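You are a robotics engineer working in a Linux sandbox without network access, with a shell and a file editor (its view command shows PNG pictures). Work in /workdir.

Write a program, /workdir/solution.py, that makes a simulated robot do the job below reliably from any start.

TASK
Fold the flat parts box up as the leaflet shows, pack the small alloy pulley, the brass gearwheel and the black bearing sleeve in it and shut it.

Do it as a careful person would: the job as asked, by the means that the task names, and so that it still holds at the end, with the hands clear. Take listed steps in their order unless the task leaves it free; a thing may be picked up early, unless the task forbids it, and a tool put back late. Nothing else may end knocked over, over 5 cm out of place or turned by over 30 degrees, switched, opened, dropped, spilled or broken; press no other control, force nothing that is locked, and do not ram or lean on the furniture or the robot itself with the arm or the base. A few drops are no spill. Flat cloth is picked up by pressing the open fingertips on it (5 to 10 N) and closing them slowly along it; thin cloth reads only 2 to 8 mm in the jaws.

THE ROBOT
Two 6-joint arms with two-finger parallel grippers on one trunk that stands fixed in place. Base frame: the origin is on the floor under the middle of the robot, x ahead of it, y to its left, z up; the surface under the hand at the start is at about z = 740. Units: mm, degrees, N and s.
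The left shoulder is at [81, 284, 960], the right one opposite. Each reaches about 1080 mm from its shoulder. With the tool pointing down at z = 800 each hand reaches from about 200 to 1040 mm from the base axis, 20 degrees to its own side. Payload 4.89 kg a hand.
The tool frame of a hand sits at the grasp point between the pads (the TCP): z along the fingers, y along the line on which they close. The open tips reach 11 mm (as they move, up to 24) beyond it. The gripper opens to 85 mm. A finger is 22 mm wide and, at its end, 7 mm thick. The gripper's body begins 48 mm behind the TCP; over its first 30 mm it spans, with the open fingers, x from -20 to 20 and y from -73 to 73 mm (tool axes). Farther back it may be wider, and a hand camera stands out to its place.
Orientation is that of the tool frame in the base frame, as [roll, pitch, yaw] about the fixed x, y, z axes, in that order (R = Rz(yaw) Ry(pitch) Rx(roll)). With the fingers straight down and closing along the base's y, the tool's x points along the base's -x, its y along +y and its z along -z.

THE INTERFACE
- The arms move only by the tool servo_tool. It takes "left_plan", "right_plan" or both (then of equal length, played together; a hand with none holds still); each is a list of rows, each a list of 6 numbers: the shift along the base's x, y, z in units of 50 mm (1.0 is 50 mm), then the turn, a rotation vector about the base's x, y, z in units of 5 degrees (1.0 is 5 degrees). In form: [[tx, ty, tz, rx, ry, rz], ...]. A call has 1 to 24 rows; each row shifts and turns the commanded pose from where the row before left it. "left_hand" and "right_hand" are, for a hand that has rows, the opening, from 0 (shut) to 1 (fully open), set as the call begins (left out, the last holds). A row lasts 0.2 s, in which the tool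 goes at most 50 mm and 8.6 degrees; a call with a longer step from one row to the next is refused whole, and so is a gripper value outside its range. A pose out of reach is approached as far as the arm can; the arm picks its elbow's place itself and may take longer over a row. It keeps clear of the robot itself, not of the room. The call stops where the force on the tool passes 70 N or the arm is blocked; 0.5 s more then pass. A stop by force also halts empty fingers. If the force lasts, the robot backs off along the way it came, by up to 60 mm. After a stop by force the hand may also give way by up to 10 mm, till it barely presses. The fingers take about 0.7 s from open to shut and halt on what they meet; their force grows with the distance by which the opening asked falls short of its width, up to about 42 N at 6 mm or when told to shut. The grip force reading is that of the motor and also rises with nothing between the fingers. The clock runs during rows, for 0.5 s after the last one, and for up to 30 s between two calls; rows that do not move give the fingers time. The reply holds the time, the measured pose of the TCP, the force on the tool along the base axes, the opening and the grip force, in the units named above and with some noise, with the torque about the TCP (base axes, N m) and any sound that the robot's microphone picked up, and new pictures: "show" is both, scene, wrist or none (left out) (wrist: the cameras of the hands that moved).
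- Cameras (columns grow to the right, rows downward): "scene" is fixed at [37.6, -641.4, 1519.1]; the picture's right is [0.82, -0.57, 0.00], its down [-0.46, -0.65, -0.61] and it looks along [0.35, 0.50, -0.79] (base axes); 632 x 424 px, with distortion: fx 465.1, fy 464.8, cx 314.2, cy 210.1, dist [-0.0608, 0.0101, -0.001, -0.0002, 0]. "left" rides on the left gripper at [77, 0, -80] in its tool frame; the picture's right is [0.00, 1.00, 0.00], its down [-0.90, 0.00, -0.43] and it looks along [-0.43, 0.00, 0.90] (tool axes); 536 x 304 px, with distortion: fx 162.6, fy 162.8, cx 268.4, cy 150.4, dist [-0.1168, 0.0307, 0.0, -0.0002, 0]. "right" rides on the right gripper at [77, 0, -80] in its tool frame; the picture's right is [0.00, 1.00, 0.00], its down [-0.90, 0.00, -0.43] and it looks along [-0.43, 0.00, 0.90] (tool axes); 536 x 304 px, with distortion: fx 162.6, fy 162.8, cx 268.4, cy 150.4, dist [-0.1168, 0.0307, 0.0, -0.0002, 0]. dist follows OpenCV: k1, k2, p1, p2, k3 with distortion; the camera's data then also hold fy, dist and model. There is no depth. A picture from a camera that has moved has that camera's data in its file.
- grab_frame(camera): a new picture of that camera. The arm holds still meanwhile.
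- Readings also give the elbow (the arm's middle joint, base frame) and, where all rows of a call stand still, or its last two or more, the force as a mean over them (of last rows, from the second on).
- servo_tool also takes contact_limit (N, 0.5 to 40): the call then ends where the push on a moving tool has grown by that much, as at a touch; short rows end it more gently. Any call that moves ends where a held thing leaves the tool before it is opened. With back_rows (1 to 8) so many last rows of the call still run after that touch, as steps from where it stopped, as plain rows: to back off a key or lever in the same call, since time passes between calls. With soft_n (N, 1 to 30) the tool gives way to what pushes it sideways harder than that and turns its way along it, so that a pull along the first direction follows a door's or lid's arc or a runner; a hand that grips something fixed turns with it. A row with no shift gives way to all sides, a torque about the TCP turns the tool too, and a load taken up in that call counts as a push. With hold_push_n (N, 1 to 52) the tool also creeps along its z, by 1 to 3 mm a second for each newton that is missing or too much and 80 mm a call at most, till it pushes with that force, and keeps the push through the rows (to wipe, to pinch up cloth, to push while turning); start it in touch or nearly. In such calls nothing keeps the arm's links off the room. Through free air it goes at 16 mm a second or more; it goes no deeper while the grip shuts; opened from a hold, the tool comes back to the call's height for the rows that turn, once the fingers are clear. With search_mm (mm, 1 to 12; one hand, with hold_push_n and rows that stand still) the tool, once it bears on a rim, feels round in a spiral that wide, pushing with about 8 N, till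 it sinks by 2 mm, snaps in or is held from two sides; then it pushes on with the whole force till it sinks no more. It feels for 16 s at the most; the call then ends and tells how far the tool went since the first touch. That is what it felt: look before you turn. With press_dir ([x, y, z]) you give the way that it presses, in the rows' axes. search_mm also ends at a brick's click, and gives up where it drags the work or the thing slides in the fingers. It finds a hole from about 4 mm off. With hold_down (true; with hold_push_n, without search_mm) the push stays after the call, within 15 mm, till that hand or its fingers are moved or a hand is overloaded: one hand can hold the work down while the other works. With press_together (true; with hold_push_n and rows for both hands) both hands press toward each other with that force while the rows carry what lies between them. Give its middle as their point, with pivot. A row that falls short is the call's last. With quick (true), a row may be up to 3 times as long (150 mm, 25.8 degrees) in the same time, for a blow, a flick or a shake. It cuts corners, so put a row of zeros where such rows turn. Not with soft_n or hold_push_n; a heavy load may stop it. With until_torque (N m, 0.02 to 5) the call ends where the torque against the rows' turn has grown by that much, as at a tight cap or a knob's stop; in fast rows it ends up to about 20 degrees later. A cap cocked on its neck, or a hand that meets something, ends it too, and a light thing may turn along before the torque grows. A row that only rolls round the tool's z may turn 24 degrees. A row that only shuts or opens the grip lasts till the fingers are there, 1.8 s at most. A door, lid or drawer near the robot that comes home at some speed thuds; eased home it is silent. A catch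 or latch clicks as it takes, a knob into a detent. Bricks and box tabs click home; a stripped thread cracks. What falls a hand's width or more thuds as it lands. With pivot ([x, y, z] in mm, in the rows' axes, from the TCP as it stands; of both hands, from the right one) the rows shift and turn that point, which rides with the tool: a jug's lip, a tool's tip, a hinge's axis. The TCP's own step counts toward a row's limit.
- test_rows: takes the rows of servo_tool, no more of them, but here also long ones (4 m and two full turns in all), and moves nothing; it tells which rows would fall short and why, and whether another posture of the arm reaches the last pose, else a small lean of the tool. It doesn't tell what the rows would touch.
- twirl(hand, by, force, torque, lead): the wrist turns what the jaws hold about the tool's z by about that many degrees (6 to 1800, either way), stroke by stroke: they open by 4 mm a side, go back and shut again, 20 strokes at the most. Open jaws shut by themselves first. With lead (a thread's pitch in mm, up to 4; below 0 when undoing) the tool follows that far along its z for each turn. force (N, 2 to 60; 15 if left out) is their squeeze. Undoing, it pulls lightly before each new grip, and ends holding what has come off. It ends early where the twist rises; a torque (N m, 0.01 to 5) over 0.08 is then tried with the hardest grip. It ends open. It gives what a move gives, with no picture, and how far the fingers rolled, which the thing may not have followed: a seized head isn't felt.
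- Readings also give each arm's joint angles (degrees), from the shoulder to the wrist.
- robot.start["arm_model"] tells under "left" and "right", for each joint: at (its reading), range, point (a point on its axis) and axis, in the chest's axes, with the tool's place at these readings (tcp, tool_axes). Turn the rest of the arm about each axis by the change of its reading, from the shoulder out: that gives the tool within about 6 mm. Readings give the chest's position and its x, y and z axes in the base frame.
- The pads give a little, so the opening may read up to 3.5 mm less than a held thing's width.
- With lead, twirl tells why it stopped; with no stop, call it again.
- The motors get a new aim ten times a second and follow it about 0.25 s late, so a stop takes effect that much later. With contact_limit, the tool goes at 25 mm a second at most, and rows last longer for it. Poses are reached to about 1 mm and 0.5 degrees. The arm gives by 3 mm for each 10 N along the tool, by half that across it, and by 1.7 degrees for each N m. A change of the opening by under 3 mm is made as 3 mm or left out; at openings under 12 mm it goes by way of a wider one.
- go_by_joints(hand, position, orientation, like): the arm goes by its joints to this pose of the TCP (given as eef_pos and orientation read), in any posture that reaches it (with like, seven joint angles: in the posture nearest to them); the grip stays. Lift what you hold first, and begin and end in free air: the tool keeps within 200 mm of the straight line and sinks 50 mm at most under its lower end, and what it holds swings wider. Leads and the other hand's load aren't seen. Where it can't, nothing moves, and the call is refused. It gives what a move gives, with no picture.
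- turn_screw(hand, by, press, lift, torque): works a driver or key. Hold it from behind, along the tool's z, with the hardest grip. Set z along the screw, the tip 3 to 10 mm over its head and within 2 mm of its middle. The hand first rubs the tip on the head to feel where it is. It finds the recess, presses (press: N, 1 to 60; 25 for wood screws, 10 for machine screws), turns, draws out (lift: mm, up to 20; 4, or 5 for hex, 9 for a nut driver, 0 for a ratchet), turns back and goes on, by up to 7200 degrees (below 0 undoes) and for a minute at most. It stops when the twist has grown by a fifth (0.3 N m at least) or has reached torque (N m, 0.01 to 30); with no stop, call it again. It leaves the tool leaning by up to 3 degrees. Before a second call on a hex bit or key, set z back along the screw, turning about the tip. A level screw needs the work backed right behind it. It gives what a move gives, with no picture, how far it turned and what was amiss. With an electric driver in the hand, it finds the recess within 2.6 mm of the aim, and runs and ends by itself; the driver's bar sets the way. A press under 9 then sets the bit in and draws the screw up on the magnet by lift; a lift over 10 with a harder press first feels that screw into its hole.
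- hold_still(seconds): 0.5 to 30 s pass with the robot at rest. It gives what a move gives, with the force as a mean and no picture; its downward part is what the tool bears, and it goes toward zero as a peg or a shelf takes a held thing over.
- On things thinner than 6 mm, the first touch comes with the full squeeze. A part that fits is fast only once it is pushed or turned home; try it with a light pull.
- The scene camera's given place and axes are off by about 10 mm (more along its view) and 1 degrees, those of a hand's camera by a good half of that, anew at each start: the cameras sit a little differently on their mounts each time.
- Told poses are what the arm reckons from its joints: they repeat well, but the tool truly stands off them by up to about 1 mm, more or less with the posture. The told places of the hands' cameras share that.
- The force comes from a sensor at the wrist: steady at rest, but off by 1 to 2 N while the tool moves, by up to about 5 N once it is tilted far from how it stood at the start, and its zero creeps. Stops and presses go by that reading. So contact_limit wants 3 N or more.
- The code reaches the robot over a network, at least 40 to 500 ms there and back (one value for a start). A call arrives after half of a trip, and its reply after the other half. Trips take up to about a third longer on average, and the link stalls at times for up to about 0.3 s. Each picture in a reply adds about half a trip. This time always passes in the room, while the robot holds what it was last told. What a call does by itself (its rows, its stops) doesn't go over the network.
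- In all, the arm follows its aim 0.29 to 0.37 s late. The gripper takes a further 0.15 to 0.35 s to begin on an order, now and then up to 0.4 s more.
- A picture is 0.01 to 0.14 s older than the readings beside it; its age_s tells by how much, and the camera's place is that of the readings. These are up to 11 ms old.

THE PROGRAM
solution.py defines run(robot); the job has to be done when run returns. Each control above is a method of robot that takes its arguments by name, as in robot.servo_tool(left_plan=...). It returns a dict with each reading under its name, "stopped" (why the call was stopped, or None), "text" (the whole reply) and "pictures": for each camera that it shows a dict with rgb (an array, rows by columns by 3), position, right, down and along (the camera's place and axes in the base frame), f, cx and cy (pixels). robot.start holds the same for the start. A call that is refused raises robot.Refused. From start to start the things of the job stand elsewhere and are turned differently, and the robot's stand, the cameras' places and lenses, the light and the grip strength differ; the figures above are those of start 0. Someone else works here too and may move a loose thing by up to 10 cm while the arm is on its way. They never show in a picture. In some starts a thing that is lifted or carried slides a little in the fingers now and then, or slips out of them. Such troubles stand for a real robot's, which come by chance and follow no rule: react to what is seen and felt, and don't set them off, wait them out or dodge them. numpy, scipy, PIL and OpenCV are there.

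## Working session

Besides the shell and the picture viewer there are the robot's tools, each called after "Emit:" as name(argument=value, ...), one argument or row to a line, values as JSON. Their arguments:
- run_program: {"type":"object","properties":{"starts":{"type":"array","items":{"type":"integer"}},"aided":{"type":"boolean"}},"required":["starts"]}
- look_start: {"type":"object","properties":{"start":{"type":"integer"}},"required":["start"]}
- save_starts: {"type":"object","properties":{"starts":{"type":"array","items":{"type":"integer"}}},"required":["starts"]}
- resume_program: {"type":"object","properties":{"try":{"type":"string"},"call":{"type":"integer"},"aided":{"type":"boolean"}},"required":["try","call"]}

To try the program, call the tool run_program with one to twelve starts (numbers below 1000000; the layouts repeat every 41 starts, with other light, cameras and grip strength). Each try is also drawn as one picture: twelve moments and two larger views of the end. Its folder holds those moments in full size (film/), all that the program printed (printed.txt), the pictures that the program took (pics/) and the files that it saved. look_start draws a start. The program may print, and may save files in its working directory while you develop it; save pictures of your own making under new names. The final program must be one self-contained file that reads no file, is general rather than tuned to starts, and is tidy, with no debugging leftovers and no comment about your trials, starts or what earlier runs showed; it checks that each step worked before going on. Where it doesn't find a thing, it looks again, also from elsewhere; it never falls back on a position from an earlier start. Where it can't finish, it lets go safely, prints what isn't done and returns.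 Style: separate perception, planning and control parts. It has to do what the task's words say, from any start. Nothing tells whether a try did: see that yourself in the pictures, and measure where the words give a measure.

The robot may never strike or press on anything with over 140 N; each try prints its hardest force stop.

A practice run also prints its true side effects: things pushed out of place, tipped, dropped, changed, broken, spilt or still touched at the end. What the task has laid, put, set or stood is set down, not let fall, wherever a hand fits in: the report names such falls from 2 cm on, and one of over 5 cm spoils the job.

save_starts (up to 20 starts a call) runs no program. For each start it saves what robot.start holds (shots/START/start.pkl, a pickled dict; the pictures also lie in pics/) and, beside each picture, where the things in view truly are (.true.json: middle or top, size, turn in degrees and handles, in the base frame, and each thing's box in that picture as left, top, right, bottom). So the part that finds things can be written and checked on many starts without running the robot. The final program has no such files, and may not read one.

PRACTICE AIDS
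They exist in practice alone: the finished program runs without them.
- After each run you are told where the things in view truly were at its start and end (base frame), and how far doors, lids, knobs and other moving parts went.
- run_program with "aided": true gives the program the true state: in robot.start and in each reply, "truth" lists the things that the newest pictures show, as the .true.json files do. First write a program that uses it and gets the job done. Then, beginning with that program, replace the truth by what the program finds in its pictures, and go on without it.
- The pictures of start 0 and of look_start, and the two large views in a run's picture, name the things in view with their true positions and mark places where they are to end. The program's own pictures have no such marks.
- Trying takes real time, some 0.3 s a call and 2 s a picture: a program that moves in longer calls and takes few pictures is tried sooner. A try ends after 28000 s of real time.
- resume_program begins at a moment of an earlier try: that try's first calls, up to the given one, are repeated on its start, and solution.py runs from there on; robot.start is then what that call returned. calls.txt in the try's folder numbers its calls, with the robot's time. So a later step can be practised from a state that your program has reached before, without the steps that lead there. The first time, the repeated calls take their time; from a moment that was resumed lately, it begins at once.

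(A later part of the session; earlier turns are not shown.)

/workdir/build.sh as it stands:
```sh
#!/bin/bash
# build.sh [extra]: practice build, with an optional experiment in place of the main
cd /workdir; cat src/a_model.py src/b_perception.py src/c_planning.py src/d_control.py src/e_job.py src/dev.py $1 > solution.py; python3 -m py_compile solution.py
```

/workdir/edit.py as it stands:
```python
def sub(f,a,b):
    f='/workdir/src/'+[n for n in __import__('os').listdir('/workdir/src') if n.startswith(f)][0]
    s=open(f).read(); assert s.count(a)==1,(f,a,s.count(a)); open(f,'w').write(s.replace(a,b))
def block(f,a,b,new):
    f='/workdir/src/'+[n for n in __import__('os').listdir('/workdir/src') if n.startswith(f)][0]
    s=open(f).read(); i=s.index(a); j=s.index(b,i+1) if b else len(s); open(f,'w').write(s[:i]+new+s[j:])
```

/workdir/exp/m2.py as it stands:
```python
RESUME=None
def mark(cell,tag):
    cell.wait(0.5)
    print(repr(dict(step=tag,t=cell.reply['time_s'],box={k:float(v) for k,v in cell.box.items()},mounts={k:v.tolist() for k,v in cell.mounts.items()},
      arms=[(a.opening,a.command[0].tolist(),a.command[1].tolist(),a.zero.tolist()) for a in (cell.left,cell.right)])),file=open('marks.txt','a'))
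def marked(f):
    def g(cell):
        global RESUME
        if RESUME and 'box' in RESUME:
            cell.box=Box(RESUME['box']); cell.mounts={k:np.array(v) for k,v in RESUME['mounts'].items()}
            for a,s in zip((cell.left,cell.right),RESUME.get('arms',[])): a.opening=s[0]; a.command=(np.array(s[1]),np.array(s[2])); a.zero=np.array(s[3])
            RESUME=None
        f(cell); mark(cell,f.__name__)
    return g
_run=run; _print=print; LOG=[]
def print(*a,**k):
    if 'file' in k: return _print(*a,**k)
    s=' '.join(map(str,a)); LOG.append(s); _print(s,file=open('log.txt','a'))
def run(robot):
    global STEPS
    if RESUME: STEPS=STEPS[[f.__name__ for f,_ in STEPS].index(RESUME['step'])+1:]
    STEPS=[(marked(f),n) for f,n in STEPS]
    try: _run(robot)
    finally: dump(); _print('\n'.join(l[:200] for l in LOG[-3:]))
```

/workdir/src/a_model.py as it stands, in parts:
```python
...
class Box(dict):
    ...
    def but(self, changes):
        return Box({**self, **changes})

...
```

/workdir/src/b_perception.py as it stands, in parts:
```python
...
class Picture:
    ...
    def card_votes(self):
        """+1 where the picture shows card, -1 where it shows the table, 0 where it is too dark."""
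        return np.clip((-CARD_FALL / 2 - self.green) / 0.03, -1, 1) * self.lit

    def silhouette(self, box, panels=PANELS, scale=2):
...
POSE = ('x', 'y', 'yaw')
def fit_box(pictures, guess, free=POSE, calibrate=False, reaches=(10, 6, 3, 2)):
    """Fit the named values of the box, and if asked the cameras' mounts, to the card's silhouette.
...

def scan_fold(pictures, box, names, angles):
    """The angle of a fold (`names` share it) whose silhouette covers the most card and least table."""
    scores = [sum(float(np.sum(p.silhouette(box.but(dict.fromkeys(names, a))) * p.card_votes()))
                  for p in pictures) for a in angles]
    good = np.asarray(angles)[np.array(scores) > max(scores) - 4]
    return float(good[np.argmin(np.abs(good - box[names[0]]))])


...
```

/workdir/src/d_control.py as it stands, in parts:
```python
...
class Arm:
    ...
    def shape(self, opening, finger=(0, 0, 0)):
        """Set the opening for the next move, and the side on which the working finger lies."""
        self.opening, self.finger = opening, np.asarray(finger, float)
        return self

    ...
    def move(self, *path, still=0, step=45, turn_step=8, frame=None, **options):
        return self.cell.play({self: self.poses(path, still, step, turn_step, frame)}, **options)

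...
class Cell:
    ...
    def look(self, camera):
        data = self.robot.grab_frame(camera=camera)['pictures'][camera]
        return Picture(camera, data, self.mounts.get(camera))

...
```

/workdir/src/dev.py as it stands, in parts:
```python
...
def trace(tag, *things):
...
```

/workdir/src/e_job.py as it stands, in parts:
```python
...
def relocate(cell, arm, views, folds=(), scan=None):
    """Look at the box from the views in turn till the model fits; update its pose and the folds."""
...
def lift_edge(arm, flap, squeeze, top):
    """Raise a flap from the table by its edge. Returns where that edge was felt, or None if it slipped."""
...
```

```bash
cd /workdir && sed -n 1,330p src/e_job.py
```

```text
# ======================================================================================
# The job
# ======================================================================================

REST = {'left': (vec(500, 380, 260), tool(-X)), 'right': (vec(520, -600, 260), tool(-X))}
SURVEY = {
    'right': [(vec(480, -150, 200), tool(-X)), (vec(470, -300, 200), tool(-Y)),
              (vec(470, -490, 200), tool(-Y)), (vec(480, -430, 200), tool(-X))],
    'left': [(vec(480, 0, 200), tool(-X)), (vec(450, -20, 200), tool(Y)), (vec(450, -200, 170), tool(Y))],
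}


def rest(arm):
    """Raise the hand and take it aside."""
    position, axes = arm.command
    arm.shape(arm.opening)
    if position[2] < TABLE_Z + 190:
        arm.shift((TABLE_Z + 190 - position[2]) * Z)
    arm.move(REST[arm.name], frame=BASE)


def survey(cell):
    """Look the table over with both hands; find the blank and how the cameras truly sit."""
    pictures = []
    for arm, other in ((cell.right, cell.left), (cell.left, cell.right)):
        rest(other)
        for view in SURVEY[arm.name]:
            arm.shape(0).move(view, still=2, frame=BASE)
            pictures.append(cell.look(arm.name))
    rest(cell.left)
    rough = find_blank(pictures)
    if rough is None:
        return None
    fit = fit_box(pictures, rough, calibrate=True, reaches=(14, 8, 4, 2, 2))
    trace('survey', fit)
    if fit.agreement < 0.3 or fit.count < 500:
        return None
    cell.box, cell.mounts = fit.box, fit.mounts
    return TableMap(pictures, fit.box)


def slide_blank(cell, table, route):
    """Press a fingertip on each end of the blank and slide it along the route."""
    places = dict(zip((cell.left, cell.right), plan_slide_grips(table, [cell.box] + route)))
    for arm, (point, axes) in places.items():
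        arm.shape(0).move((point + 150 * Z, axes), (point + 15 * Z, axes), still=3)
    fit = fit_box([cell.look(arm.name) for arm in places], cell.box)
    trace('look', fit)
    still_there = fit.agreement > 0.3 and np.linalg.norm(fit.box.origin - cell.box.origin) < 10
    if still_there and all(arm.touch_down() for arm in places):
        trace('touch', cell.left, cell.right)
        paths = {arm: [arm.command] * 5 for arm in places}
        for station in route:
            ends = {arm: (station.to_base(cell.box.from_base(arm.command[0])),
                          station.axes @ cell.box.axes.T @ arm.command[1]) for arm in places}
            rows = 1 + int(max(np.linalg.norm(ends[arm][0] - paths[arm][-1][0]) for arm in places) / 5)
            for arm, poses in paths.items():
                poses += between(poses[-1], ends[arm], rows)
        cell.play(paths, hold_push_n=12, contact_limit=35)
        trace('slid', cell.left, cell.right)
    cell.play({arm: arm.rise(120) for arm in places})
    for arm in places:
        arm.settle()


def lay_out_blank(cell):
    """Bring the blank to where there is room to fold it."""
    for _ in range(7):
        table = survey(cell)
        if table is None:
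            continue
        goal = plan_workplace(table)
        here, there = workplace_cost(table, [[cell.box[name] for name in POSE], goal])
        trace('workplace', goal, round(here, 1), round(there, 1), table)
        if here < there + 2.5:
            return
        slide_blank(cell, table, plan_slide(table, cell.box, goal))
    raise Trouble('the blank was not found, or could not be slid to a free place')


def relocate(cell, arm, views, folds=(), scan=None):
    """Look at the box from the views in turn till the model fits; update its pose and the folds."""
    pictures = []
    for view in views:
        arm.shape(arm.opening).move(view, still=2)
        pictures.append(cell.look(arm.name))
        guess = cell.box
        for name, angles in (scan or {}).items():
            guess = guess.but({name: scan_fold(pictures, guess, [name], angles)})
        fit = fit_box(pictures, guess, POSE + tuple(folds))
        trace('look', fit)
        if fit.agreement > (0.42 if view is views[-1] else 0.55) and fit.count > 60:
            cell.box = fit.box
            return True
    return False


def lift_edge(arm, flap, squeeze, top):
    """Raise a flap from the table by its edge. Returns where that edge was felt, or None if it slipped."""
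    axes, outside = lift_axes(flap), flap.length + 8

    def to(out, up, **options):
        arm.move((flap_point(flap, out, up), axes), **options)

    def felt():
        return arm.force() @ flap.outward

    arm.shape(85 if flap is not TUCK_FLAP else 70, flap.outward)
    to(outside, 80)
    to(outside, 6, still=3)
    arm.settle()
    to(outside, -2.2, step=3, still=3)
    floor = -2.2 + np.clip((arm.force()[2] - 1.2) / 3, -1.5, 3)
    trace('  table', arm)
    to(outside, floor)
    for out in (flap.length - 4, flap.length - 7):
        to(out, floor, step=2, still=3)
        if felt() > 4:
            break
    trace('  edge', arm)
    edge = (arm.tip() - flap.hinge) @ flap.outward
    held = felt() > 4
    if held:
        to(edge - squeeze / 2.9, floor, still=3)
        arm.move(*plan_edge_lift(flap, edge - squeeze / 2.9, floor, top), still=8)
        held = np.linalg.norm(arm.force()) > 4
        trace('  top', arm)
    to(flap.length + 9, flap.length - 6)
    return edge if held else None


def raise_flap(arm, flap, top=50):
    for squeeze in (18, 21, 24):
        edge = lift_edge(arm, flap, squeeze, top)
        if edge is not None:
            return edge - flap.length
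    raise Trouble(f'the {flap.name} could not be raised from the table')


def fold_over(cell, arm, flap, offset, top, seconds=5):
    """Fold a raised flap well past where it is to rest, and hold it there while the crease sets."""
    path = plan_fold_over(flap, offset, np.linspace(20, top, 15))
    start, axes = path[0]
    behind = start + flap.outward * 12
    arm.shape(0).move((behind + 40 * Z, axes), still=3)
    arm.move((behind, axes), *path, still=2)
    trace('  over', arm)
    cell.wait(seconds)
    back = plan_fold_over(flap, offset, np.linspace(top, 55, 6)[1:])
    arm.move(*back, (back[-1][0] + 55 * Z, axes))


def fold_flap(cell, arm, flap, views, wanted):
    """Fold a flap till it is seen to rest at the wanted angle or more."""
    offset, top = 0.0, flap.fold_to
    for _ in range(4):
        if cell.box[flap.name] < 20:
            offset = raise_flap(arm, flap)
        fold_over(cell, arm, flap, offset, top)
        cell.box = cell.box.but({flap.name: wanted + 4})
        if not relocate(cell, arm, views, [flap.name], {flap.name: np.arange(0, wanted + 12, 4)}):
            raise Trouble(f'the box was lost from sight while its {flap.name} was folded')
        if cell.box[flap.name] >= wanted:
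            return
        if cell.box[flap.name] > 40:
            top = min(172, top + 1.6 * (wanted + 3 - cell.box[flap.name]))
    if cell.box[flap.name] < wanted - 5:
        raise Trouble(f'the {flap.name} does not stay folded')


FRONT_VIEWS = [(vec(0, 120, 130), tool(Y)), (vec(0, 90, 180), tool(Y))]
BACK_VIEWS = [(vec(0, -340, 130), tool(-Y)), (vec(0, -370, 180), tool(-Y))]


def fold_sides(cell):
    """Leaflet step 2. The right hand pins the floor from here on."""
    for _ in range(4):
        laid_out = cell.box
        cell.right.hold_down(vec(0, -15, 0), tool(-Y, 35, -Y))
        trace('held', cell.right)
        cell.left.shape(0)
        if (relocate(cell, cell.left, FRONT_VIEWS) and np.linalg.norm(cell.box.origin - laid_out.origin) < 12
                and abs(cell.box['yaw'] - laid_out['yaw']) < 4):
            break
        let_go(cell.right)
        lay_out_blank(cell)
    else:
        raise Trouble('the blank does not stay where it is laid')
    for flap in SIDE_FLAPS:
        side = flap.name.split()[0]
        cell.box = cell.box.but({side + ' front ear': -32, side + ' back ear': -32})
        fold_flap(cell, cell.left, flap, FRONT_VIEWS, 87)


def let_go(arm):
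    """Lift a hand off what it pins."""
    arm.shift(30 * Z, step=10)
    arm.shift(130 * Z, still=2)
    arm.settle()


def swing_ear(cell, arm, plan, sx, start, top):
    path = plan(sx, np.linspace(start, top, 13))
    point, axes = path[0]
    point = point + (38 * sx * X if start == 0 else 0)
    arm.shape(0).move((point + 85 * Z, axes), (point, axes), *path, still=2)
    cell.wait(2.5)
    back = plan(sx, np.linspace(top, 65, 5)[1:])
    arm.move(*back, (back[-1][0] + 80 * Z, back[-1][1]))


def fold_ears(cell, arm, end, views):
    """Leaflet steps 3 and 6: swing the two ears at one end in."""
    plan, start, top = (plan_front_ear, 0, 144) if end == 'front' else (plan_back_ear, -55, 150)
    for sx in (1, -1):
        name, folds = f'{SIDES[sx]} {end} ear', [SIDES[sx] + ' side'] if end == 'front' else []
        for _ in range(3):
            swing_ear(cell, arm, plan, sx, start, top)
            cell.box = cell.box.but({name: 85})
            if not relocate(cell, arm, views, folds, {name: np.arange(-35, 96, 10)}):
                raise Trouble(f'the box was lost from sight while its {name} was folded')
            if cell.box[name] > 50:
                break
        else:
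            raise Trouble(f'the {name} does not stay folded')


def bend_inner_wall(cell):
    """Leaflet step 4: raise the front wall by the inner wall, and bend that down over the ears."""
    arm = cell.left
    arm.shape(0).move(RAISE_FRONT[0], still=3)
    arm.move(*RAISE_FRONT[1:], step=10, still=10)
    trace('  wall up', arm)
    for pose in BEND_INNER:
        arm.move(pose, step=8, still=2)
        trace('  bend', arm)
        if arm.force()[2] > (17 if arm.tip()[2] < 52 else 28):
            break
    cell.wait(3)
    arm.move(*LEAVE_INNER, step=20)


def pinch_front_wall(cell):
    """Stand the sprung-back wall up and close the jaws on it; tells whether it doubled between them."""
    arm, path = cell.left, plan_stand_wall()
    arm.shape(85, Y).move(*path[:3], still=2)
    arm.settle()
    arm.move(*path[3:], still=2)
    for lean, height, opening in CLOSE_ON_WALL:
        arm.shape(opening, Y).move((vec(0, 89.3, height), tool(-X, lean, Y)), step=6, turn_step=4, still=2)
        trace('  close', arm)
        if arm.gap() > opening + 8:
            arm.shape(85, Y).move((vec(0, 115, 45), tool(-X, lean, Y)), step=6, still=3)
            arm.move(path[0])
            return False
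    return True


def click_front_wall(cell):
    """Leaflet step 5: press the top of the wall down with the palm till its tabs click into the floor.

    The pinch keeps the tabs over their slots. As the pads then cannot slide, the hand levers about them.
    """
    arm, leaning = cell.left, tool(-X, PALM_LEAN, X)
    arm.shape(12).move((WALL_GRIP + 4 * Z, tool(-X)), (PALM_GRIP + 6 * Z, leaning), turn_step=4, still=3)
    trace('  leaned', arm)
    arm.zero, free_torque, heard = arm.raw_force(), arm.torque(), len(cell.sounds)
    for _ in range(7):
        arm.shift(-3 * Z, still=3)
        if arm.force()[2] > 12:
            break
    arm.grip(0)
    trace('  pinched', arm)
    seated = 0
    for push in np.minimum(48, np.arange(30, 70, 3)):
        arm.lever(1.5 * Y, np.clip((arm.force() - vec(0, 5, push)) / vec(10, 10, 3.5), -5, 3))
        twist = (free_torque - arm.torque())[1]
        trace('  lever', arm, twist)
        seated += ' '.join(cell.sounds[heard:]).count('click') > 1
        if seated > 2 or twist > 5:
            break
    cell.wait(3)
    arm.lever(-1.7 * twist * Y, arm.force()[2] / 2.7 * Z)
    trace('  eased', arm)
    arm.grip(40)
    arm.move((PALM_GRIP + 12 * Z, leaning), (WALL_GRIP + 50 * Z, tool(-X, 30, X)), (WALL_GRIP + 95 * Z, tool(-X)),
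             still=2)
    arm.settle()


LOCKED_FRONT = {'front wall': 89.5, 'wall top': 84, 'inner wall': 96, 'near side': 89.4, 'far side': 89.4,
                'near front ear': 89.5, 'far front ear': 89.5}


def fold_front(cell):
    """Leaflet steps 4 and 5."""
    cell.left.shape(85).move((vec(0, 160, 120), tool(-X)))
    raise_flap(cell.left, INNER_FLAP, 62)
    bend_inner_wall(cell)
    pinned = cell.box
    for _ in range(4):
        cell.box = pinned
        if not pinch_front_wall(cell):
            bend_inner_wall(cell)
            continue
        click_front_wall(cell)
        cell.box = pinned.but(LOCKED_FRONT)
        cell.left.shape(0).move((vec(0, 120, 140), tool(-X)))
        seen = relocate(cell, cell.left, FRONT_VIEWS, ['front wall'], {'front wall': np.arange(30, 95, 4)})
        if seen and cell.box['front wall'] > 82:
            cell.box = cell.box.but(LOCKED_FRONT)
            return
    raise Trouble('the inner wall did not click into the floor')


def fold_back_ears(cell):
    """Leaflet step 6. The left hand pins the floor."""
    let_go(cell.right)
    cell.right.move((vec(0, -300, 190), tool(-Y)))
    cell.left.hold_down(vec(0, 15, 0), tool(Y, 25, Y), 35)
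    views = [(vec(0, -190, 130), tool(-Y)), (vec(0, -230, 180), tool(-Y))]
    if not relocate(cell, cell.right, views):
        raise Trouble('the box was lost from sight')
    fold_ears(cell, cell.right, 'back', views)
    let_go(cell.left)
    rest(cell.left)


TOP_VIEWS = [(vec(-10, -60, 210), tool(-X)), (vec(0, -140, 230), tool(-Y))]
```

```bash
cd /workdir && sed -n 331,620p src/e_job.py; cat edit.py cl.sh lg.sh
```

```text
def fold_back_wall(cell):
    """Leaflet step 7: rock the tray back by its front wall, so that the table folds the back wall up."""
    arm, axes = cell.right, tool(-X)
    for _ in range(3):
        arm.shape(45).move((WALL_GRIP + 130 * Z, axes), (WALL_GRIP, axes), still=2)
        arm.settle()
        arm.grip(0)
        trace('  pinch', arm)
        if 6 < arm.gap() < 16:
            up = [rocked(WALL_GRIP, axes, a) for a in range(0, 91, 5)]
            if not arm.move(*[(point - 2 * Z, a) for point, a in up], still=2, carrying=True):
                trace('  tipped', arm)
                cell.wait(4)
                arm.move(*up[::-1], still=2, carrying=True)
        arm.grip(45)
        arm.shift(130 * Z)
        cell.box = cell.box.but({'back wall': 35})
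        arm.shape(0)
        if not relocate(cell, arm, TOP_VIEWS, ['back wall'], {'back wall': np.arange(0, 61, 4)}):
            raise Trouble('the box was lost from sight while its back wall was folded')
        if cell.box['back wall'] > 24:
            return
    raise Trouble('the back wall does not stay folded')


def fold_lid_flaps(cell):
    """Leaflet step 8: the left hand rocks the lid down onto the table, the right one folds its flaps."""
    left, right = cell.left, cell.right
    right.shape(0).move((vec(0, -420, 230), tool(-Y)))
    slope, point, axes = cell.box['back wall'], vec(0, -216, CARD), tool(Y, 26, Y)
    arc = [(rocked(point + 6 * Z, axes, -a)[0], axes) for a in np.linspace(slope + 8, 4, 9)]
    left.shape(0).move((vec(0, 60, 230), tool(Y)), (arc[0][0] + 100 * Z, axes), arc[0], still=2)
    left.move(*arc, step=10, still=2)
    left.bear_down(46)
    trace('held', left)
    cell.box = cell.box.but({'rock': slope})
    if not relocate(cell, right, BACK_VIEWS, ['rock']):
        raise Trouble('the box was lost from sight as its lid was pressed down')
    for flap in WING_FLAPS:
        fold_flap(cell, right, flap, BACK_VIEWS, 91)
    fold_flap(cell, right, TUCK_FLAP, BACK_VIEWS, 60)

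    tuck = cell.box['tuck'] = min(cell.box['tuck'], SPRUNG_TUCK)
    grip, grip_axes = flap_point(TUCK_FLAP, 18 * cos(tuck), 18 * sin(tuck)), tool(-X, 90 - tuck, -Y)
    right.shape(36).move((grip - 90 * grip_axes[:, 2], grip_axes), (grip, grip_axes), still=2)
    right.grip(0)
    trace('  tuck pinched', right)
    left.shift(25 * Z, step=8)
    left.move((vec(0, -170, 200), axes), (vec(0, 60, 260), tool(Y)), still=2)
    left.settle()
    rest(left)
    right.move(*[rocked(grip, grip_axes, -a) for a in [*np.linspace(0, slope + 14, 10), slope + 2]], step=10,
               still=2)
    trace('  righted', right)
    right.grip(36)
    right.shift(100 * Z)
    cell.box = cell.box.but({'rock': 0, 'back wall': slope})
    right.shape(0)
    if not relocate(cell, right, TOP_VIEWS, ['back wall'], {'back wall': np.arange(10, 61, 4)}):
        raise Trouble('the box was not set upright again')


TRAY_VIEWS = [(vec(0, -20, 150), tool(Y)), (vec(0, -35, 200), tool(Y)), (vec(60, 0, 170), tool(-X))]
SEARCH_VIEWS = ([(vec(460, y, 210), tool(Y)) for y in (-150, 10, 170, 330, 450)]
                + [(vec(400, 190, 210), tool(-X)), (vec(580, 190, 230), tool(-X)), (vec(560, -130, 230), tool(-X))])


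def look_around(cell, arm, middle, half, floor=0.0):
    x, y, _ = middle
    sightings = find_parts(cell.look(arm.name), (x - half, x + half), (y - half, y + half), floor)
    trace('parts', *[(s.part.name[:5], s.place[:2], round(s.score, 2)) for s in sightings])
    return sightings


def in_tray(cell, sighting):
    return bool(np.all(np.abs(cell.box.from_base(sighting.place)[:2]) < vec(HALF_X, HALF_Y)))


def near_any(sighting, others):
    return any(np.linalg.norm((sighting.place - other.place)[:2]) < 15 for other in others)


def look_into_tray(cell, expected):
    """Find the tray anew, and the parts in it; with fewer than expected, look again from elsewhere."""
    arm, inside = cell.left, []
    arm.shape(GRIP_OPENING)
    if not relocate(cell, arm, TRAY_VIEWS):
        raise Trouble('the box was lost from sight while it was packed')
    for view in TRAY_VIEWS:
        arm.move(view, still=2)
        inside += [seen for seen in look_around(cell, arm, cell.box.origin, 130, CARD)
                   if in_tray(cell, seen) and not near_any(seen, inside)]
        if len(inside) >= expected:
            break
    return inside


def parts_on_table(cell):
    """Go from view to view over the table; yields each part that is seen beside the box."""
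    for view in SEARCH_VIEWS:
        cell.left.shape(GRIP_OPENING).move(view, still=2, frame=BASE)
        for sighting in look_around(cell, cell.left, vec(470, view[0][1], 0), 340):
            if not in_tray(cell, sighting):
                yield sighting


def pick(cell, target, packed):
    """Look at a part from close by and grip it. Returns it as seen there, or None."""
    arm, inside = cell.left, in_tray(cell, target)
    for _ in range(3):
        view = BASE.from_base(target.place) + vec(35, 0, 85), part_tool(target.place)
        arm.shape(GRIP_OPENING).move(view, still=2, frame=BASE)
        near = [seen for seen in look_around(cell, arm, target.place, 150, CARD * inside)
                if in_tray(cell, seen) == inside and not near_any(seen, packed)]
        if not near:
            return None
        last, target = target, min(near, key=lambda seen: np.linalg.norm(seen.place - target.place))
        if near_any(target, [last]):
            break
    axes = plan_pick(target, obstacles(cell.box, packed + [seen for seen in near if seen is not target]), cell.box)
    top = BASE.from_base(target.place)
    arm.move((top + 55 * Z, axes), (top + 8 * Z, axes), still=2, frame=BASE)
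    arm.settle()
    tip_height = 9 + 11 * np.linalg.norm(axes[:2, 2])
    if not arm.move((top + (tip_height - PART_HEIGHT) * Z, axes), step=5, frame=BASE, contact_limit=4):
        arm.grip(0)
        trace('  gripped', arm)
        if 36 < arm.gap() < 57:
            return target
        arm.grip(GRIP_OPENING)
    arm.shift(90 * Z)
    return None


def carry_in(cell, held, others):
    """Carry the part low to the box, over its front wall, and set it down. Returns where, or None."""
    arm, box = cell.left, cell.box
    position, axes = arm.command
    start = position + finger_reach(0) * axes[:, 2]
    end, end_axes = plan_place(held.part, axes, others, box)
    over, gate = WALL + CARD + 16, box.to_base((0, HALF_Y + 75, 0))

    def at(place, height):
        return vec(*place[:2], height)

    if in_tray(cell, held):
        path = [(at(start, 28), axes)]
    else:
        path = [(at(start, 30), axes), (at(gate, 30), end_axes), (at(gate, over), end_axes),
                (at(box.to_base((0, 40, 0)), over), end_axes), (at(end, 45), end_axes)]
    lost = arm.move(*path, (at(end, 28), end_axes), step=25, still=2, frame=BASE, carrying=True)
    trace('  carried', arm)
    if not lost and arm.gap() > 36:
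        arm.settle()
        arm.shift(-28 * Z, step=4, contact_limit=3.5, carrying=True)
        trace('  down', arm)
    placed = not lost and arm.gap() > 36 and arm.tip()[2] < 16
    arm.grip(2 * held.part.radius + 10)
    arm.shift(110 * Z)
    return held._replace(place=at(end, TABLE_Z + CARD + PART_HEIGHT)) if placed else None


def pack_parts(cell):
    """Set the parts down in the box one by one. One that has slipped and fallen in is set down anew."""
    rest(cell.right)
    cell.left.shape(GRIP_OPENING).move((vec(0, 150, 200), tool(Y)))
    packed, strays, fallen = [], [], []
    for _ in range(12):
        held = next(filter(None, (pick(cell, seen, packed) for seen in fallen or parts_on_table(cell))), None)
        placed = held and carry_in(cell, held, packed + [seen for seen in strays if not near_any(seen, [held])])
        if not held and not fallen and len(packed + strays) >= len(PARTS):
            return
        packed += [placed] if placed else []
        slipped = bool(held and not placed)
        inside = look_into_tray(cell, min(len(packed) + slipped, len(PARTS)))
        strays = [seen for seen in inside if not near_any(seen, packed)]
        fallen = strays if slipped else []
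        if len(packed) >= len(PARTS) and len(inside) >= len(PARTS) and not fallen:
            return
    raise Trouble('not all the parts could be found and packed')


def swing_lid_over(cell):
    """The right hand pushes the lid up and over; the left one keeps the box from sliding away."""
    left, right = cell.left, cell.right
    stop, axes = vec(0, HALF_Y + 6, 42), tool(-X, 55, Y)
    left.shape(0).move((vec(0, 170, 180), tool(-X)), (stop + vec(0, 40, 50), axes), (stop + 20 * Y, axes), (stop, axes))
    start = min(34, cell.box['back wall']) - 10
    right.shape(0).move((vec(0, -400, 230), tool(-X)), (vec(0, -400, 180), tool(-X, 75, -Y)),
                        (vec(0, -350, 90), tool(-X, 75, -Y)), plan_lid_push(start, 0), still=2)
    right.settle()
    right.move(*[plan_lid_push(a, 0) for a in np.linspace(start, 90, 12)],
               *[plan_lid_push(90, a) for a in np.linspace(10, 50, 9)], still=2)
    trace('  lid 50', left, right)
    left.move((vec(0, 150, 70), axes), (vec(0, 160, 120), tool(-X, 65, Y)))
    right.move(*[plan_lid_push(90, a) for a in (55, 60, 66)], still=2)


def guide_tuck_in(cell):
    """The left hand bends the sprung tuck behind the front wall as the right one lowers the lid."""
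    left, right, tuck = cell.left, cell.right, cell.box['tuck']
    point, axes = plan_tuck_push(66, tuck - 8, 33)
    left.move((point + vec(0, 25, 15), axes), (point, axes), still=2)
    steps = [(67, a, 33) for a in np.linspace(tuck, 108, 7)]
    steps += [(69, 108, 33), (71, 108, 33), (73, 107, 33), (75, 106, 30), (77, 104, 26), (79, 102, 20)]
    cell.play({left: left.poses([plan_tuck_push(*step) for step in steps], still=2),
               right: right.poses([plan_lid_push(90, step[0]) for step in steps])})
    trace('  tuck in', left, right)
    left.shift(vec(0, 45, 25))
    left.move((vec(0, 230, 200), tool(-X, 30, Y)))


def press_lid_home(cell):
    right = cell.right
    for lid in (84, 87, 88.7):
        right.move(plan_lid_push(90, lid), step=5, still=3)
        trace('  lid', lid, right)
        if right.force()[2] > 12:
            break
    cell.wait(4)
    right.shift(15 * Z, step=5)
    right.shift(vec(0, -40, 150))


# Seen low from behind, a lid that stands ajar shows over the front wall.
LID_VIEWS = [(vec(0, -180, 130), tool(-Y, 35, -Y)), (vec(0, -200, 170), tool(-Y, 25, -Y))]


def shut_lid(cell):
    """Leaflet step 9. The tuck's spring against the front wall keeps the lid shut."""
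    sprung_tuck = cell.box['tuck']
    for _ in range(3):
        cell.box = cell.box.but({'tuck': sprung_tuck})
        swing_lid_over(cell)
        guide_tuck_in(cell)
        press_lid_home(cell)
        cell.right.shape(85).move((vec(0, -210, 230), tool(-Y, 15, -Y)))
        cell.wait(4)
        cell.box = cell.box.but({'back wall': 88, 'lid': 92, 'tuck': 86})
        seen = relocate(cell, cell.right, LID_VIEWS, ['lid'], {'lid': np.arange(20, 97, 4)})
        if seen and cell.box['lid'] > 87:
            return
    raise Trouble('the lid does not stay shut')


def release(arm):
    """Set down or let go of what the hand holds, and lift it off the work."""
    arm.command = arm.measured()
    if arm.opening < 13 and arm.gap() > 1.5:
        if arm.gap() > 36:
            arm.touch_down(70)
        arm.grip(arm.gap() + 15)
    arm.shift(60 * Z)


def fold_front_ears(cell):
    fold_ears(cell, cell.left, 'front', FRONT_VIEWS)


STEPS = [
    (lay_out_blank, 'laying the blank out'),
    (fold_sides, 'folding the sides up'),
    (fold_front_ears, 'folding the front ears in'),
    (fold_front, 'folding and locking the front wall'),
    (fold_back_ears, 'folding the back ears in'),
    (fold_back_wall, 'folding the back wall up'),
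    (fold_lid_flaps, "folding the lid's wings and tuck"),
    (pack_parts, 'packing the pulley, the gearwheel and the sleeve'),
    (shut_lid, 'shutting the lid'),
]


def run(robot):
    cell = Cell(robot)
    for number, (step, _) in enumerate(STEPS):
        try:
            step(cell)
        except (Trouble, robot.Refused) as trouble:
            print(f'Stopped: {trouble}. Not done: {"; ".join(name for _, name in STEPS[number:])}.')
            break
    else:
        print('The box is folded, packed and shut.')
    for action in (release, rest):
        for arm in sorted((cell.left, cell.right), key=lambda arm: -arm.measured()[0][2]):
            try:
                action(arm)
            except (Trouble, robot.Refused) as trouble:
                print(f'The {arm.name} hand could not be taken clear: {trouble}.')
def sub(f,a,b):
    f='/workdir/src/'+[n for n in __import__('os').listdir('/workdir/src') if n.startswith(f)][0]
    s=open(f).read(); assert s.count(a)==1,(f,a,s.count(a)); open(f,'w').write(s.replace(a,b))
def block(f,a,b,new):
    f='/workdir/src/'+[n for n in __import__('os').listdir('/workdir/src') if n.startswith(f)][0]
    s=open(f).read(); i=s.index(a); j=s.index(b,i+1) if b else len(s); open(f,'w').write(s[:i]+new+s[j:])
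#!/bin/bash
./lg.sh $1 | sed -n '/leaned/,$p' | cut -c1-170 | sed "s/ TEXT \['stopped in row/ STOP/; s/(left hand): the held thing left the tool//" | head -${2:-40}
#!/bin/bash
# lg.sh RUNPREFIX [from] [to]: compact log between robot times
awk -v a=${2:-0} -v b=${3:-99999} '/^[0-9]+ /{t=$1} t>=a && t<=b' /workdir/runs/$1/log.txt | sed 's/array//g; s/  */ /g; s/; the commanded pose.*//' | grep -v "TEXT \['stops so far[^']*'\]" | cut -c1-230
```

```bash
cd /workdir && python3 - <<'E'
from edit import *
sub('b_','''def scan_fold(''','''def search_pose(pictures, box):
    """The pose, up to 10 cm from the given one, whose silhouette covers the most card and least table."""
    for step in (32, 32, 16, 16, 8, 4):
        for name, by in zip(POSE, (step, step, step / 4)):
            box = max((box.but({name: box[name] + k * by}) for k in (0, -1, 1)), key=lambda b: coverage(pictures, b, 1))
    return box


def scan_fold(''')
sub('b_','''def search_pose(''','''def coverage(pictures, box, scale=2):
    """Pixels of card less pixels of table within the box's silhouette."""
    return sum(float(np.sum(p.silhouette(box, scale=scale) * p.card_votes())) for p in pictures)


def search_pose(''')
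sub('b_','''    scores = [sum(float(np.sum(p.silhouette(box.but(dict.fromkeys(names, a))) * p.card_votes()))
                  for p in pictures) for a in angles]
''','''    scores = [coverage(pictures, box.but(dict.fromkeys(names, a))) for a in angles]
''')
block('e_','def relocate(','def lift_edge(','''def relocate(cell, arm, views, folds=(), scan=None):
    """Look at the box from the views in turn till the model fits; update its pose and the folds."""
    def fits(guess, least):
        for name, angles in (scan or {}).items():
            guess = guess.but({name: scan_fold(pictures, guess, name, angles)})
        fit = fit_box(pictures, guess, POSE + tuple(folds))
        trace('look', fit)
        if fit.agreement > least and fit.count > 60:
            cell.box = fit.box
        return cell.box is fit.box

    pictures = []
    for view in views:
        arm.shape(arm.opening).move(view, still=2)
        pictures.append(cell.look(arm.name))
        if fits(cell.box, 0.42 if view is views[-1] else 0.55):
            return True
    return fits(search_pose(pictures, cell.box), 0.42)


''')
sub('b_','''def scan_fold(pictures, box, names, angles):
    """The angle of a fold (`names` share it) whose silhouette covers the most card and least table."""
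    scores = [coverage(pictures, box.but(dict.fromkeys(names, a))) for a in angles]''','''def scan_fold(pictures, box, name, angles):
    """The angle of a fold whose silhouette covers the most card and least table."""
    scores = [coverage(pictures, box.but({name: a})) for a in angles]''')
sub('b_','np.abs(good - box[names[0]])','np.abs(good - box[name])')
E
grep -n "scan_fold" src/*.py; ./build.sh exp/m2.py; cp -r src bak/src_072; ls runs | tail -5
```

```text
src/b_perception.py:196:def scan_fold(pictures, box, name, angles):
src/e_job.py:85:            guess = guess.but({name: scan_fold(pictures, guess, name, angles)})
071_start27
071_start28
071_start30
071_start39
071_start5
```

Emit:
run_program(
  starts=[28,40,2,3,4,7,8,10,11,12],
  aided=true,
)

```text
start 28: the program ran to its end; ended at 915 s after 433 calls; force stops 0; side effects: none; picture: runs/072_start28/film.png
truly, at the start (base frame, mm): flat parts box middle [505.0, -62.0, 741.0], turned 171.0 degrees; small alloy pulley middle [410.0, 259.0, 748.0], turned -38.0 degrees; flat parts box inside top [505.0, -64.0, 743.0], turned 171.0 degrees; brass gearwheel middle [343.0, 171.0, 748.0], turned 18.0 degrees; black bearing sleeve middle [599.0, 264.0, 748.0], turned 160.0 degrees; flat parts box back wall middle [488.0, -174.0, 741.0], turned to -0.0 degrees (shut 90.0, open 0.0); flat parts box left back ear middle [605.0, -191.0, 741.0], turned to 0.0 degrees (shut 90.0, open 0.0); leaflet middle [777.0, -133.0, 873.0], turned -106.0 degrees; flat parts box left side middle [622.0, -80.0, 741.0], turned to 0.0 degrees (shut 90.0, open 0.0); flat parts box lid middle [472.0, -281.0, 741.0], turned to 0.0 degrees (shut 90.0, open 0.0); flat parts box left lid wing middle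 [578.0, -300.0, 741.0], turned to 0.0 degrees (shut 90.0, open 0.0); flat parts box right back ear middle [371.0, -156.0, 741.0], turned to 0.0 degrees (shut 90.0, open 0.0); flat parts box right side middle [388.0, -44.0, 741.0], turned to 0.0 degrees (shut 90.0, open 0.0); flat parts box right lid wing middle [365.0, -268.0, 741.0], turned to 0.0 degrees (shut 90.0, open 0.0); flat parts box front wall middle [522.0, 50.0, 741.0], turned to -0.0 degrees (shut 90.0, open 0.0); flat parts box left front ear middle [639.0, 32.0, 741.0], turned to -0.0 degrees (shut 90.0, open 0.0)
truly, at the end (base frame, mm): flat parts box middle [440.0, -247.0, 741.0], turned -172.0 degrees; small alloy pulley middle [437.0, -210.0, 751.0], turned -133.0 degrees; flat parts box inside top [440.0, -248.0, 743.0], turned -172.0 degrees; brass gearwheel middle [405.0, -265.0, 751.0], turned 18.0 degrees; black bearing sleeve middle [482.0, -254.0, 751.0], turned 160.0 degrees; flat parts box back wall middle [452.0, -334.0, 768.0], turned to 87.6 degrees (shut 90.0, open 0.0); flat parts box left back ear middle [513.0, -321.0, 768.0], turned to 89.5 degrees (shut 90.0, open 0.0); flat parts box right back ear middle [390.0, -338.0, 768.0], turned to 89.5 degrees (shut 90.0, open 0.0); flat parts box lid middle [441.0, -254.0, 795.0], turned to 91.7 degrees (shut 90.0, open 0.0); flat parts box left lid wing middle [525.0, -239.0, 775.0], turned to 96.5 degrees (shut 90.0, open 0.0); flat parts box left side middle [531.0, -234.0, 768.0], turned to 90.5 degrees (shut 90.0, open 0.0); flat parts box right lid wing middle [357.0, -261.0, 775.0], turned to 97.0 degrees (shut 90.0, open 0.0)
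truly, parts that move: flat parts box back wall turns from 90 (shut) to 0 (open) degrees: -0 at the start, -0 to 90.5 on the way, 87.6 at the end; flat parts box left back ear turns from 90 (shut) to 0 (open) degrees: 0 at the start, -66.9 to 153.9 on the way, 89.5 at the end; flat parts box left side turns from 90 (shut) to 0 (open) degrees: 0 at the start, 0 to 157.5 on the way, 90.5 at the end; flat parts box lid turns from 90 (shut) to 0 (open) degrees: 0 at the start, -1.3 to 91.7 on the way, 91.7 at the end; flat parts box left lid wing turns from 90 (shut) to 0 (open) degrees: 0 at the start, 0 to 165 on the way, 96.5 at the end; flat parts box right back ear turns from 90 (shut) to 0 (open) degrees: 0 at the start, -61.8 to 147.8 on the way, 89.5 at the end; flat parts box right side turns from 90 (shut) to 0 (open) degrees: 0 at the start, 0 to 155.8 on the way, 89.4 at the end; flat parts box right lid wing turns from 90 (shut) to 0 (open) degrees: 0 at the start, 0 to 165.7 on the way, 97 at the end
906 look x=439.3 y=-245.3 yaw=7.7 agree 0.86 n 282 
      TRUE bw=88 fw=90 iw=92 lbe=90 lfe=90 llw=96 ls=90 lid=92 lf=88 rbe=90 rfe=90 rlw=97 rs=89 wt=88 @440,-247,8
The box is folded, packed and shut.

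start 40: the program ran to its end; ended at 787 s after 358 calls; force stops 1, the hardest at 74 N; side effects: none; picture: runs/072_start40/film.png
truly, at the start (base frame, mm): flat parts box middle [526.0, -208.0, 741.0], turned 148.0 degrees; small alloy pulley middle [491.0, 70.0, 748.0], turned 108.0 degrees; flat parts box inside top [525.0, -210.0, 743.0], turned 148.0 degrees; brass gearwheel middle [390.0, 171.0, 748.0], turned 63.0 degrees; black bearing sleeve middle [579.0, 40.0, 748.0], turned -10.0 degrees; flat parts box left back ear middle [567.0, -366.0, 741.0], turned to 0.0 degrees (shut 90.0, open 0.0); flat parts box left side middle [627.0, -271.0, 741.0], turned to 0.0 degrees (shut 90.0, open 0.0); flat parts box left lid wing middle [499.0, -456.0, 741.0], turned to 0.0 degrees (shut 90.0, open 0.0); flat parts box left front ear middle [686.0, -175.0, 741.0], turned to -0.0 degrees (shut 90.0, open 0.0); flat parts box back wall middle [467.0, -305.0, 741.0], turned to -0.0 degrees (shut 90.0, open 0.0); flat parts box inner wall middle [617.0, -62.0, 741.0], turned to -0.0 degrees (shut 90.0, open 0.0); leaflet middle [872.0, -122.0, 873.0], turned -94.0 degrees; flat parts box wall top middle [602.0, -87.0, 741.0], turned to -0.0 degrees (shut 90.0, open 0.0); flat parts box lid middle [410.0, -397.0, 741.0], turned to 0.0 degrees (shut 90.0, open 0.0); flat parts box right front ear middle [485.0, -51.0, 741.0], turned to -0.0 degrees (shut 90.0, open 0.0); flat parts box front wall middle [586.0, -112.0, 741.0], turned to -0.0 degrees (shut 90.0, open 0.0)
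truly, at the end (base frame, mm): flat parts box middle [480.0, -264.0, 741.0], turned -178.0 degrees; small alloy pulley middle [443.0, -280.0, 751.0], turned 107.0 degrees; flat parts box inside top [480.0, -266.0, 743.0], turned -178.0 degrees; brass gearwheel middle [518.0, -280.0, 751.0], turned 63.0 degrees; black bearing sleeve middle [481.0, -230.0, 751.0], turned -102.0 degrees; flat parts box back wall middle [483.0, -352.0, 768.0], turned to 87.6 degrees (shut 90.0, open 0.0); flat parts box left back ear middle [545.0, -346.0, 768.0], turned to 89.5 degrees (shut 90.0, open 0.0); flat parts box right back ear middle [420.0, -350.0, 768.0], turned to 89.5 degrees (shut 90.0, open 0.0); flat parts box lid middle [480.0, -272.0, 796.0], turned to 91.3 degrees (shut 90.0, open 0.0); flat parts box left lid wing middle [565.0, -265.0, 776.0], turned to 95.2 degrees (shut 90.0, open 0.0); flat parts box left side middle [572.0, -262.0, 768.0], turned to 89.2 degrees (shut 90.0, open 0.0); flat parts box right lid wing middle [396.0, -270.0, 776.0], turned to 96.0 degrees (shut 90.0, open 0.0); flat parts box right side middle [388.0, -267.0, 768.0], turned to 89.2 degrees (shut 90.0, open 0.0)
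truly, parts that move: flat parts box left back ear turns from 90 (shut) to 0 (open) degrees: 0 at the start, -68.1 to 152.9 on the way, 89.5 at the end; flat parts box left side turns from 90 (shut) to 0 (open) degrees: 0 at the start, 0 to 157.8 on the way, 89.2 at the end; flat parts box left lid wing turns from 90 (shut) to 0 (open) degrees: 0 at the start, 0 to 163 on the way, 95.2 at the end; flat parts box left front ear turns from 90 (shut) to 0 (open) degrees: -0 at the start, -68.1 to 144.5 on the way, 89.6 at the end; flat parts box back wall turns from 90 (shut) to 0 (open) degrees: -0 at the start, -0 to 90.5 on the way, 87.6 at the end; flat parts box inner wall turns from 90 (shut) to 0 (open) degrees: -0 at the start, -0 to 127.3 on the way, 95.6 at the end; flat parts box wall top turns from 90 (shut) to 0 (open) degrees: -0 at the start, -0.4 to 89.3 on the way, 83.6 at the end; flat parts box lid turns from 90 (shut) to 0 (open) degrees: 0 at the start, -1.1 to 91.3 on the way, 91.3 at the end
   TEXT ['stops so far: 1, the hardest at 74 N']
   TEXT ['stops so far: 1, the hardest at 74 N']
   TEXT ['stops so far: 1, the hardest at 74 N']

start 2: the program ran to its end; ended at 831 s after 384 calls; force stops 0; side effects: none; picture: runs/072_start2/film.png
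truly, at the start (base frame, mm): flat parts box middle [472.0, -100.0, 741.0], turned -166.0 degrees; small alloy pulley middle [338.0, 254.0, 748.0], turned -161.0 degrees; flat parts box inside top [473.0, -102.0, 743.0], turned -166.0 degrees; brass gearwheel middle [675.0, 173.0, 748.0], turned 120.0 degrees; black bearing sleeve middle [505.0, 265.0, 748.0], turned -24.0 degrees; leaflet middle [822.0, -156.0, 873.0], turned -96.0 degrees; flat parts box left back ear middle [613.0, -182.0, 741.0], turned to 0.0 degrees (shut 90.0, open 0.0); flat parts box left side middle [587.0, -73.0, 741.0], turned to 0.0 degrees (shut 90.0, open 0.0); flat parts box left lid wing middle [629.0, -293.0, 741.0], turned to 0.0 degrees (shut 90.0, open 0.0); flat parts box back wall middle [499.0, -210.0, 741.0], turned to -0.0 degrees (shut 90.0, open 0.0); flat parts box left front ear middle [561.0, 37.0, 741.0], turned to -0.0 degrees (shut 90.0, open 0.0); flat parts box lid middle [524.0, -315.0, 741.0], turned to 0.0 degrees (shut 90.0, open 0.0); flat parts box inner wall middle [432.0, 68.0, 741.0], turned to -0.0 degrees (shut 90.0, open 0.0); flat parts box front wall middle [446.0, 10.0, 741.0], turned to -0.0 degrees (shut 90.0, open 0.0); flat parts box wall top middle [439.0, 39.0, 741.0], turned to -0.0 degrees (shut 90.0, open 0.0); flat parts box right back ear middle [384.0, -237.0, 741.0], turned to 0.0 degrees (shut 90.0, open 0.0)
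truly, at the end (base frame, mm): flat parts box middle [450.0, -246.0, 741.0], turned -173.0 degrees; small alloy pulley middle [489.0, -255.0, 751.0], turned -160.0 degrees; flat parts box inside top [450.0, -248.0, 743.0], turned -173.0 degrees; brass gearwheel middle [415.0, -265.0, 751.0], turned 124.0 degrees; black bearing sleeve middle [448.0, -218.0, 751.0], turned -125.0 degrees; flat parts box back wall middle [460.0, -333.0, 768.0], turned to 87.6 degrees (shut 90.0, open 0.0); flat parts box left back ear middle [522.0, -321.0, 768.0], turned to 89.5 degrees (shut 90.0, open 0.0); flat parts box right back ear middle [398.0, -336.0, 768.0], turned to 89.5 degrees (shut 90.0, open 0.0); flat parts box lid middle [451.0, -253.0, 795.0], turned to 92.1 degrees (shut 90.0, open 0.0); flat parts box left lid wing middle [534.0, -239.0, 774.0], turned to 96.1 degrees (shut 90.0, open 0.0); flat parts box left side middle [541.0, -235.0, 768.0], turned to 89.3 degrees (shut 90.0, open 0.0); flat parts box right lid wing middle [366.0, -260.0, 774.0], turned to 96.3 degrees (shut 90.0, open 0.0)
truly, parts that move: flat parts box left back ear turns from 90 (shut) to 0 (open) degrees: 0 at the start, -68.2 to 151.5 on the way, 89.5 at the end; flat parts box left side turns from 90 (shut) to 0 (open) degrees: 0 at the start, 0 to 157.8 on the way, 89.3 at the end; flat parts box left lid wing turns from 90 (shut) to 0 (open) degrees: 0 at the start, 0 to 164.6 on the way, 96.1 at the end; flat parts box back wall turns from 90 (shut) to 0 (open) degrees: -0 at the start, -0 to 90.5 on the way, 87.6 at the end; flat parts box left front ear turns from 90 (shut) to 0 (open) degrees: -0 at the start, -68.2 to 144.6 on the way, 89.6 at the end; flat parts box lid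 turns from 90 (shut) to 0 (open) degrees: 0 at the start, -1.1 to 92.1 on the way, 92.1 at the end; flat parts box inner wall turns from 90 (shut) to 0 (open) degrees: -0 at the start, -0 to 128 on the way, 94.6 at the end; flat parts box front wall turns from 90 (shut) to 0 (open) degrees: -0 at the start, -0.1 to 90.5 on the way, 89.5 at the end
821 look x=448.7 y=-246.5 yaw=7.5 agree 0.97 n 301 
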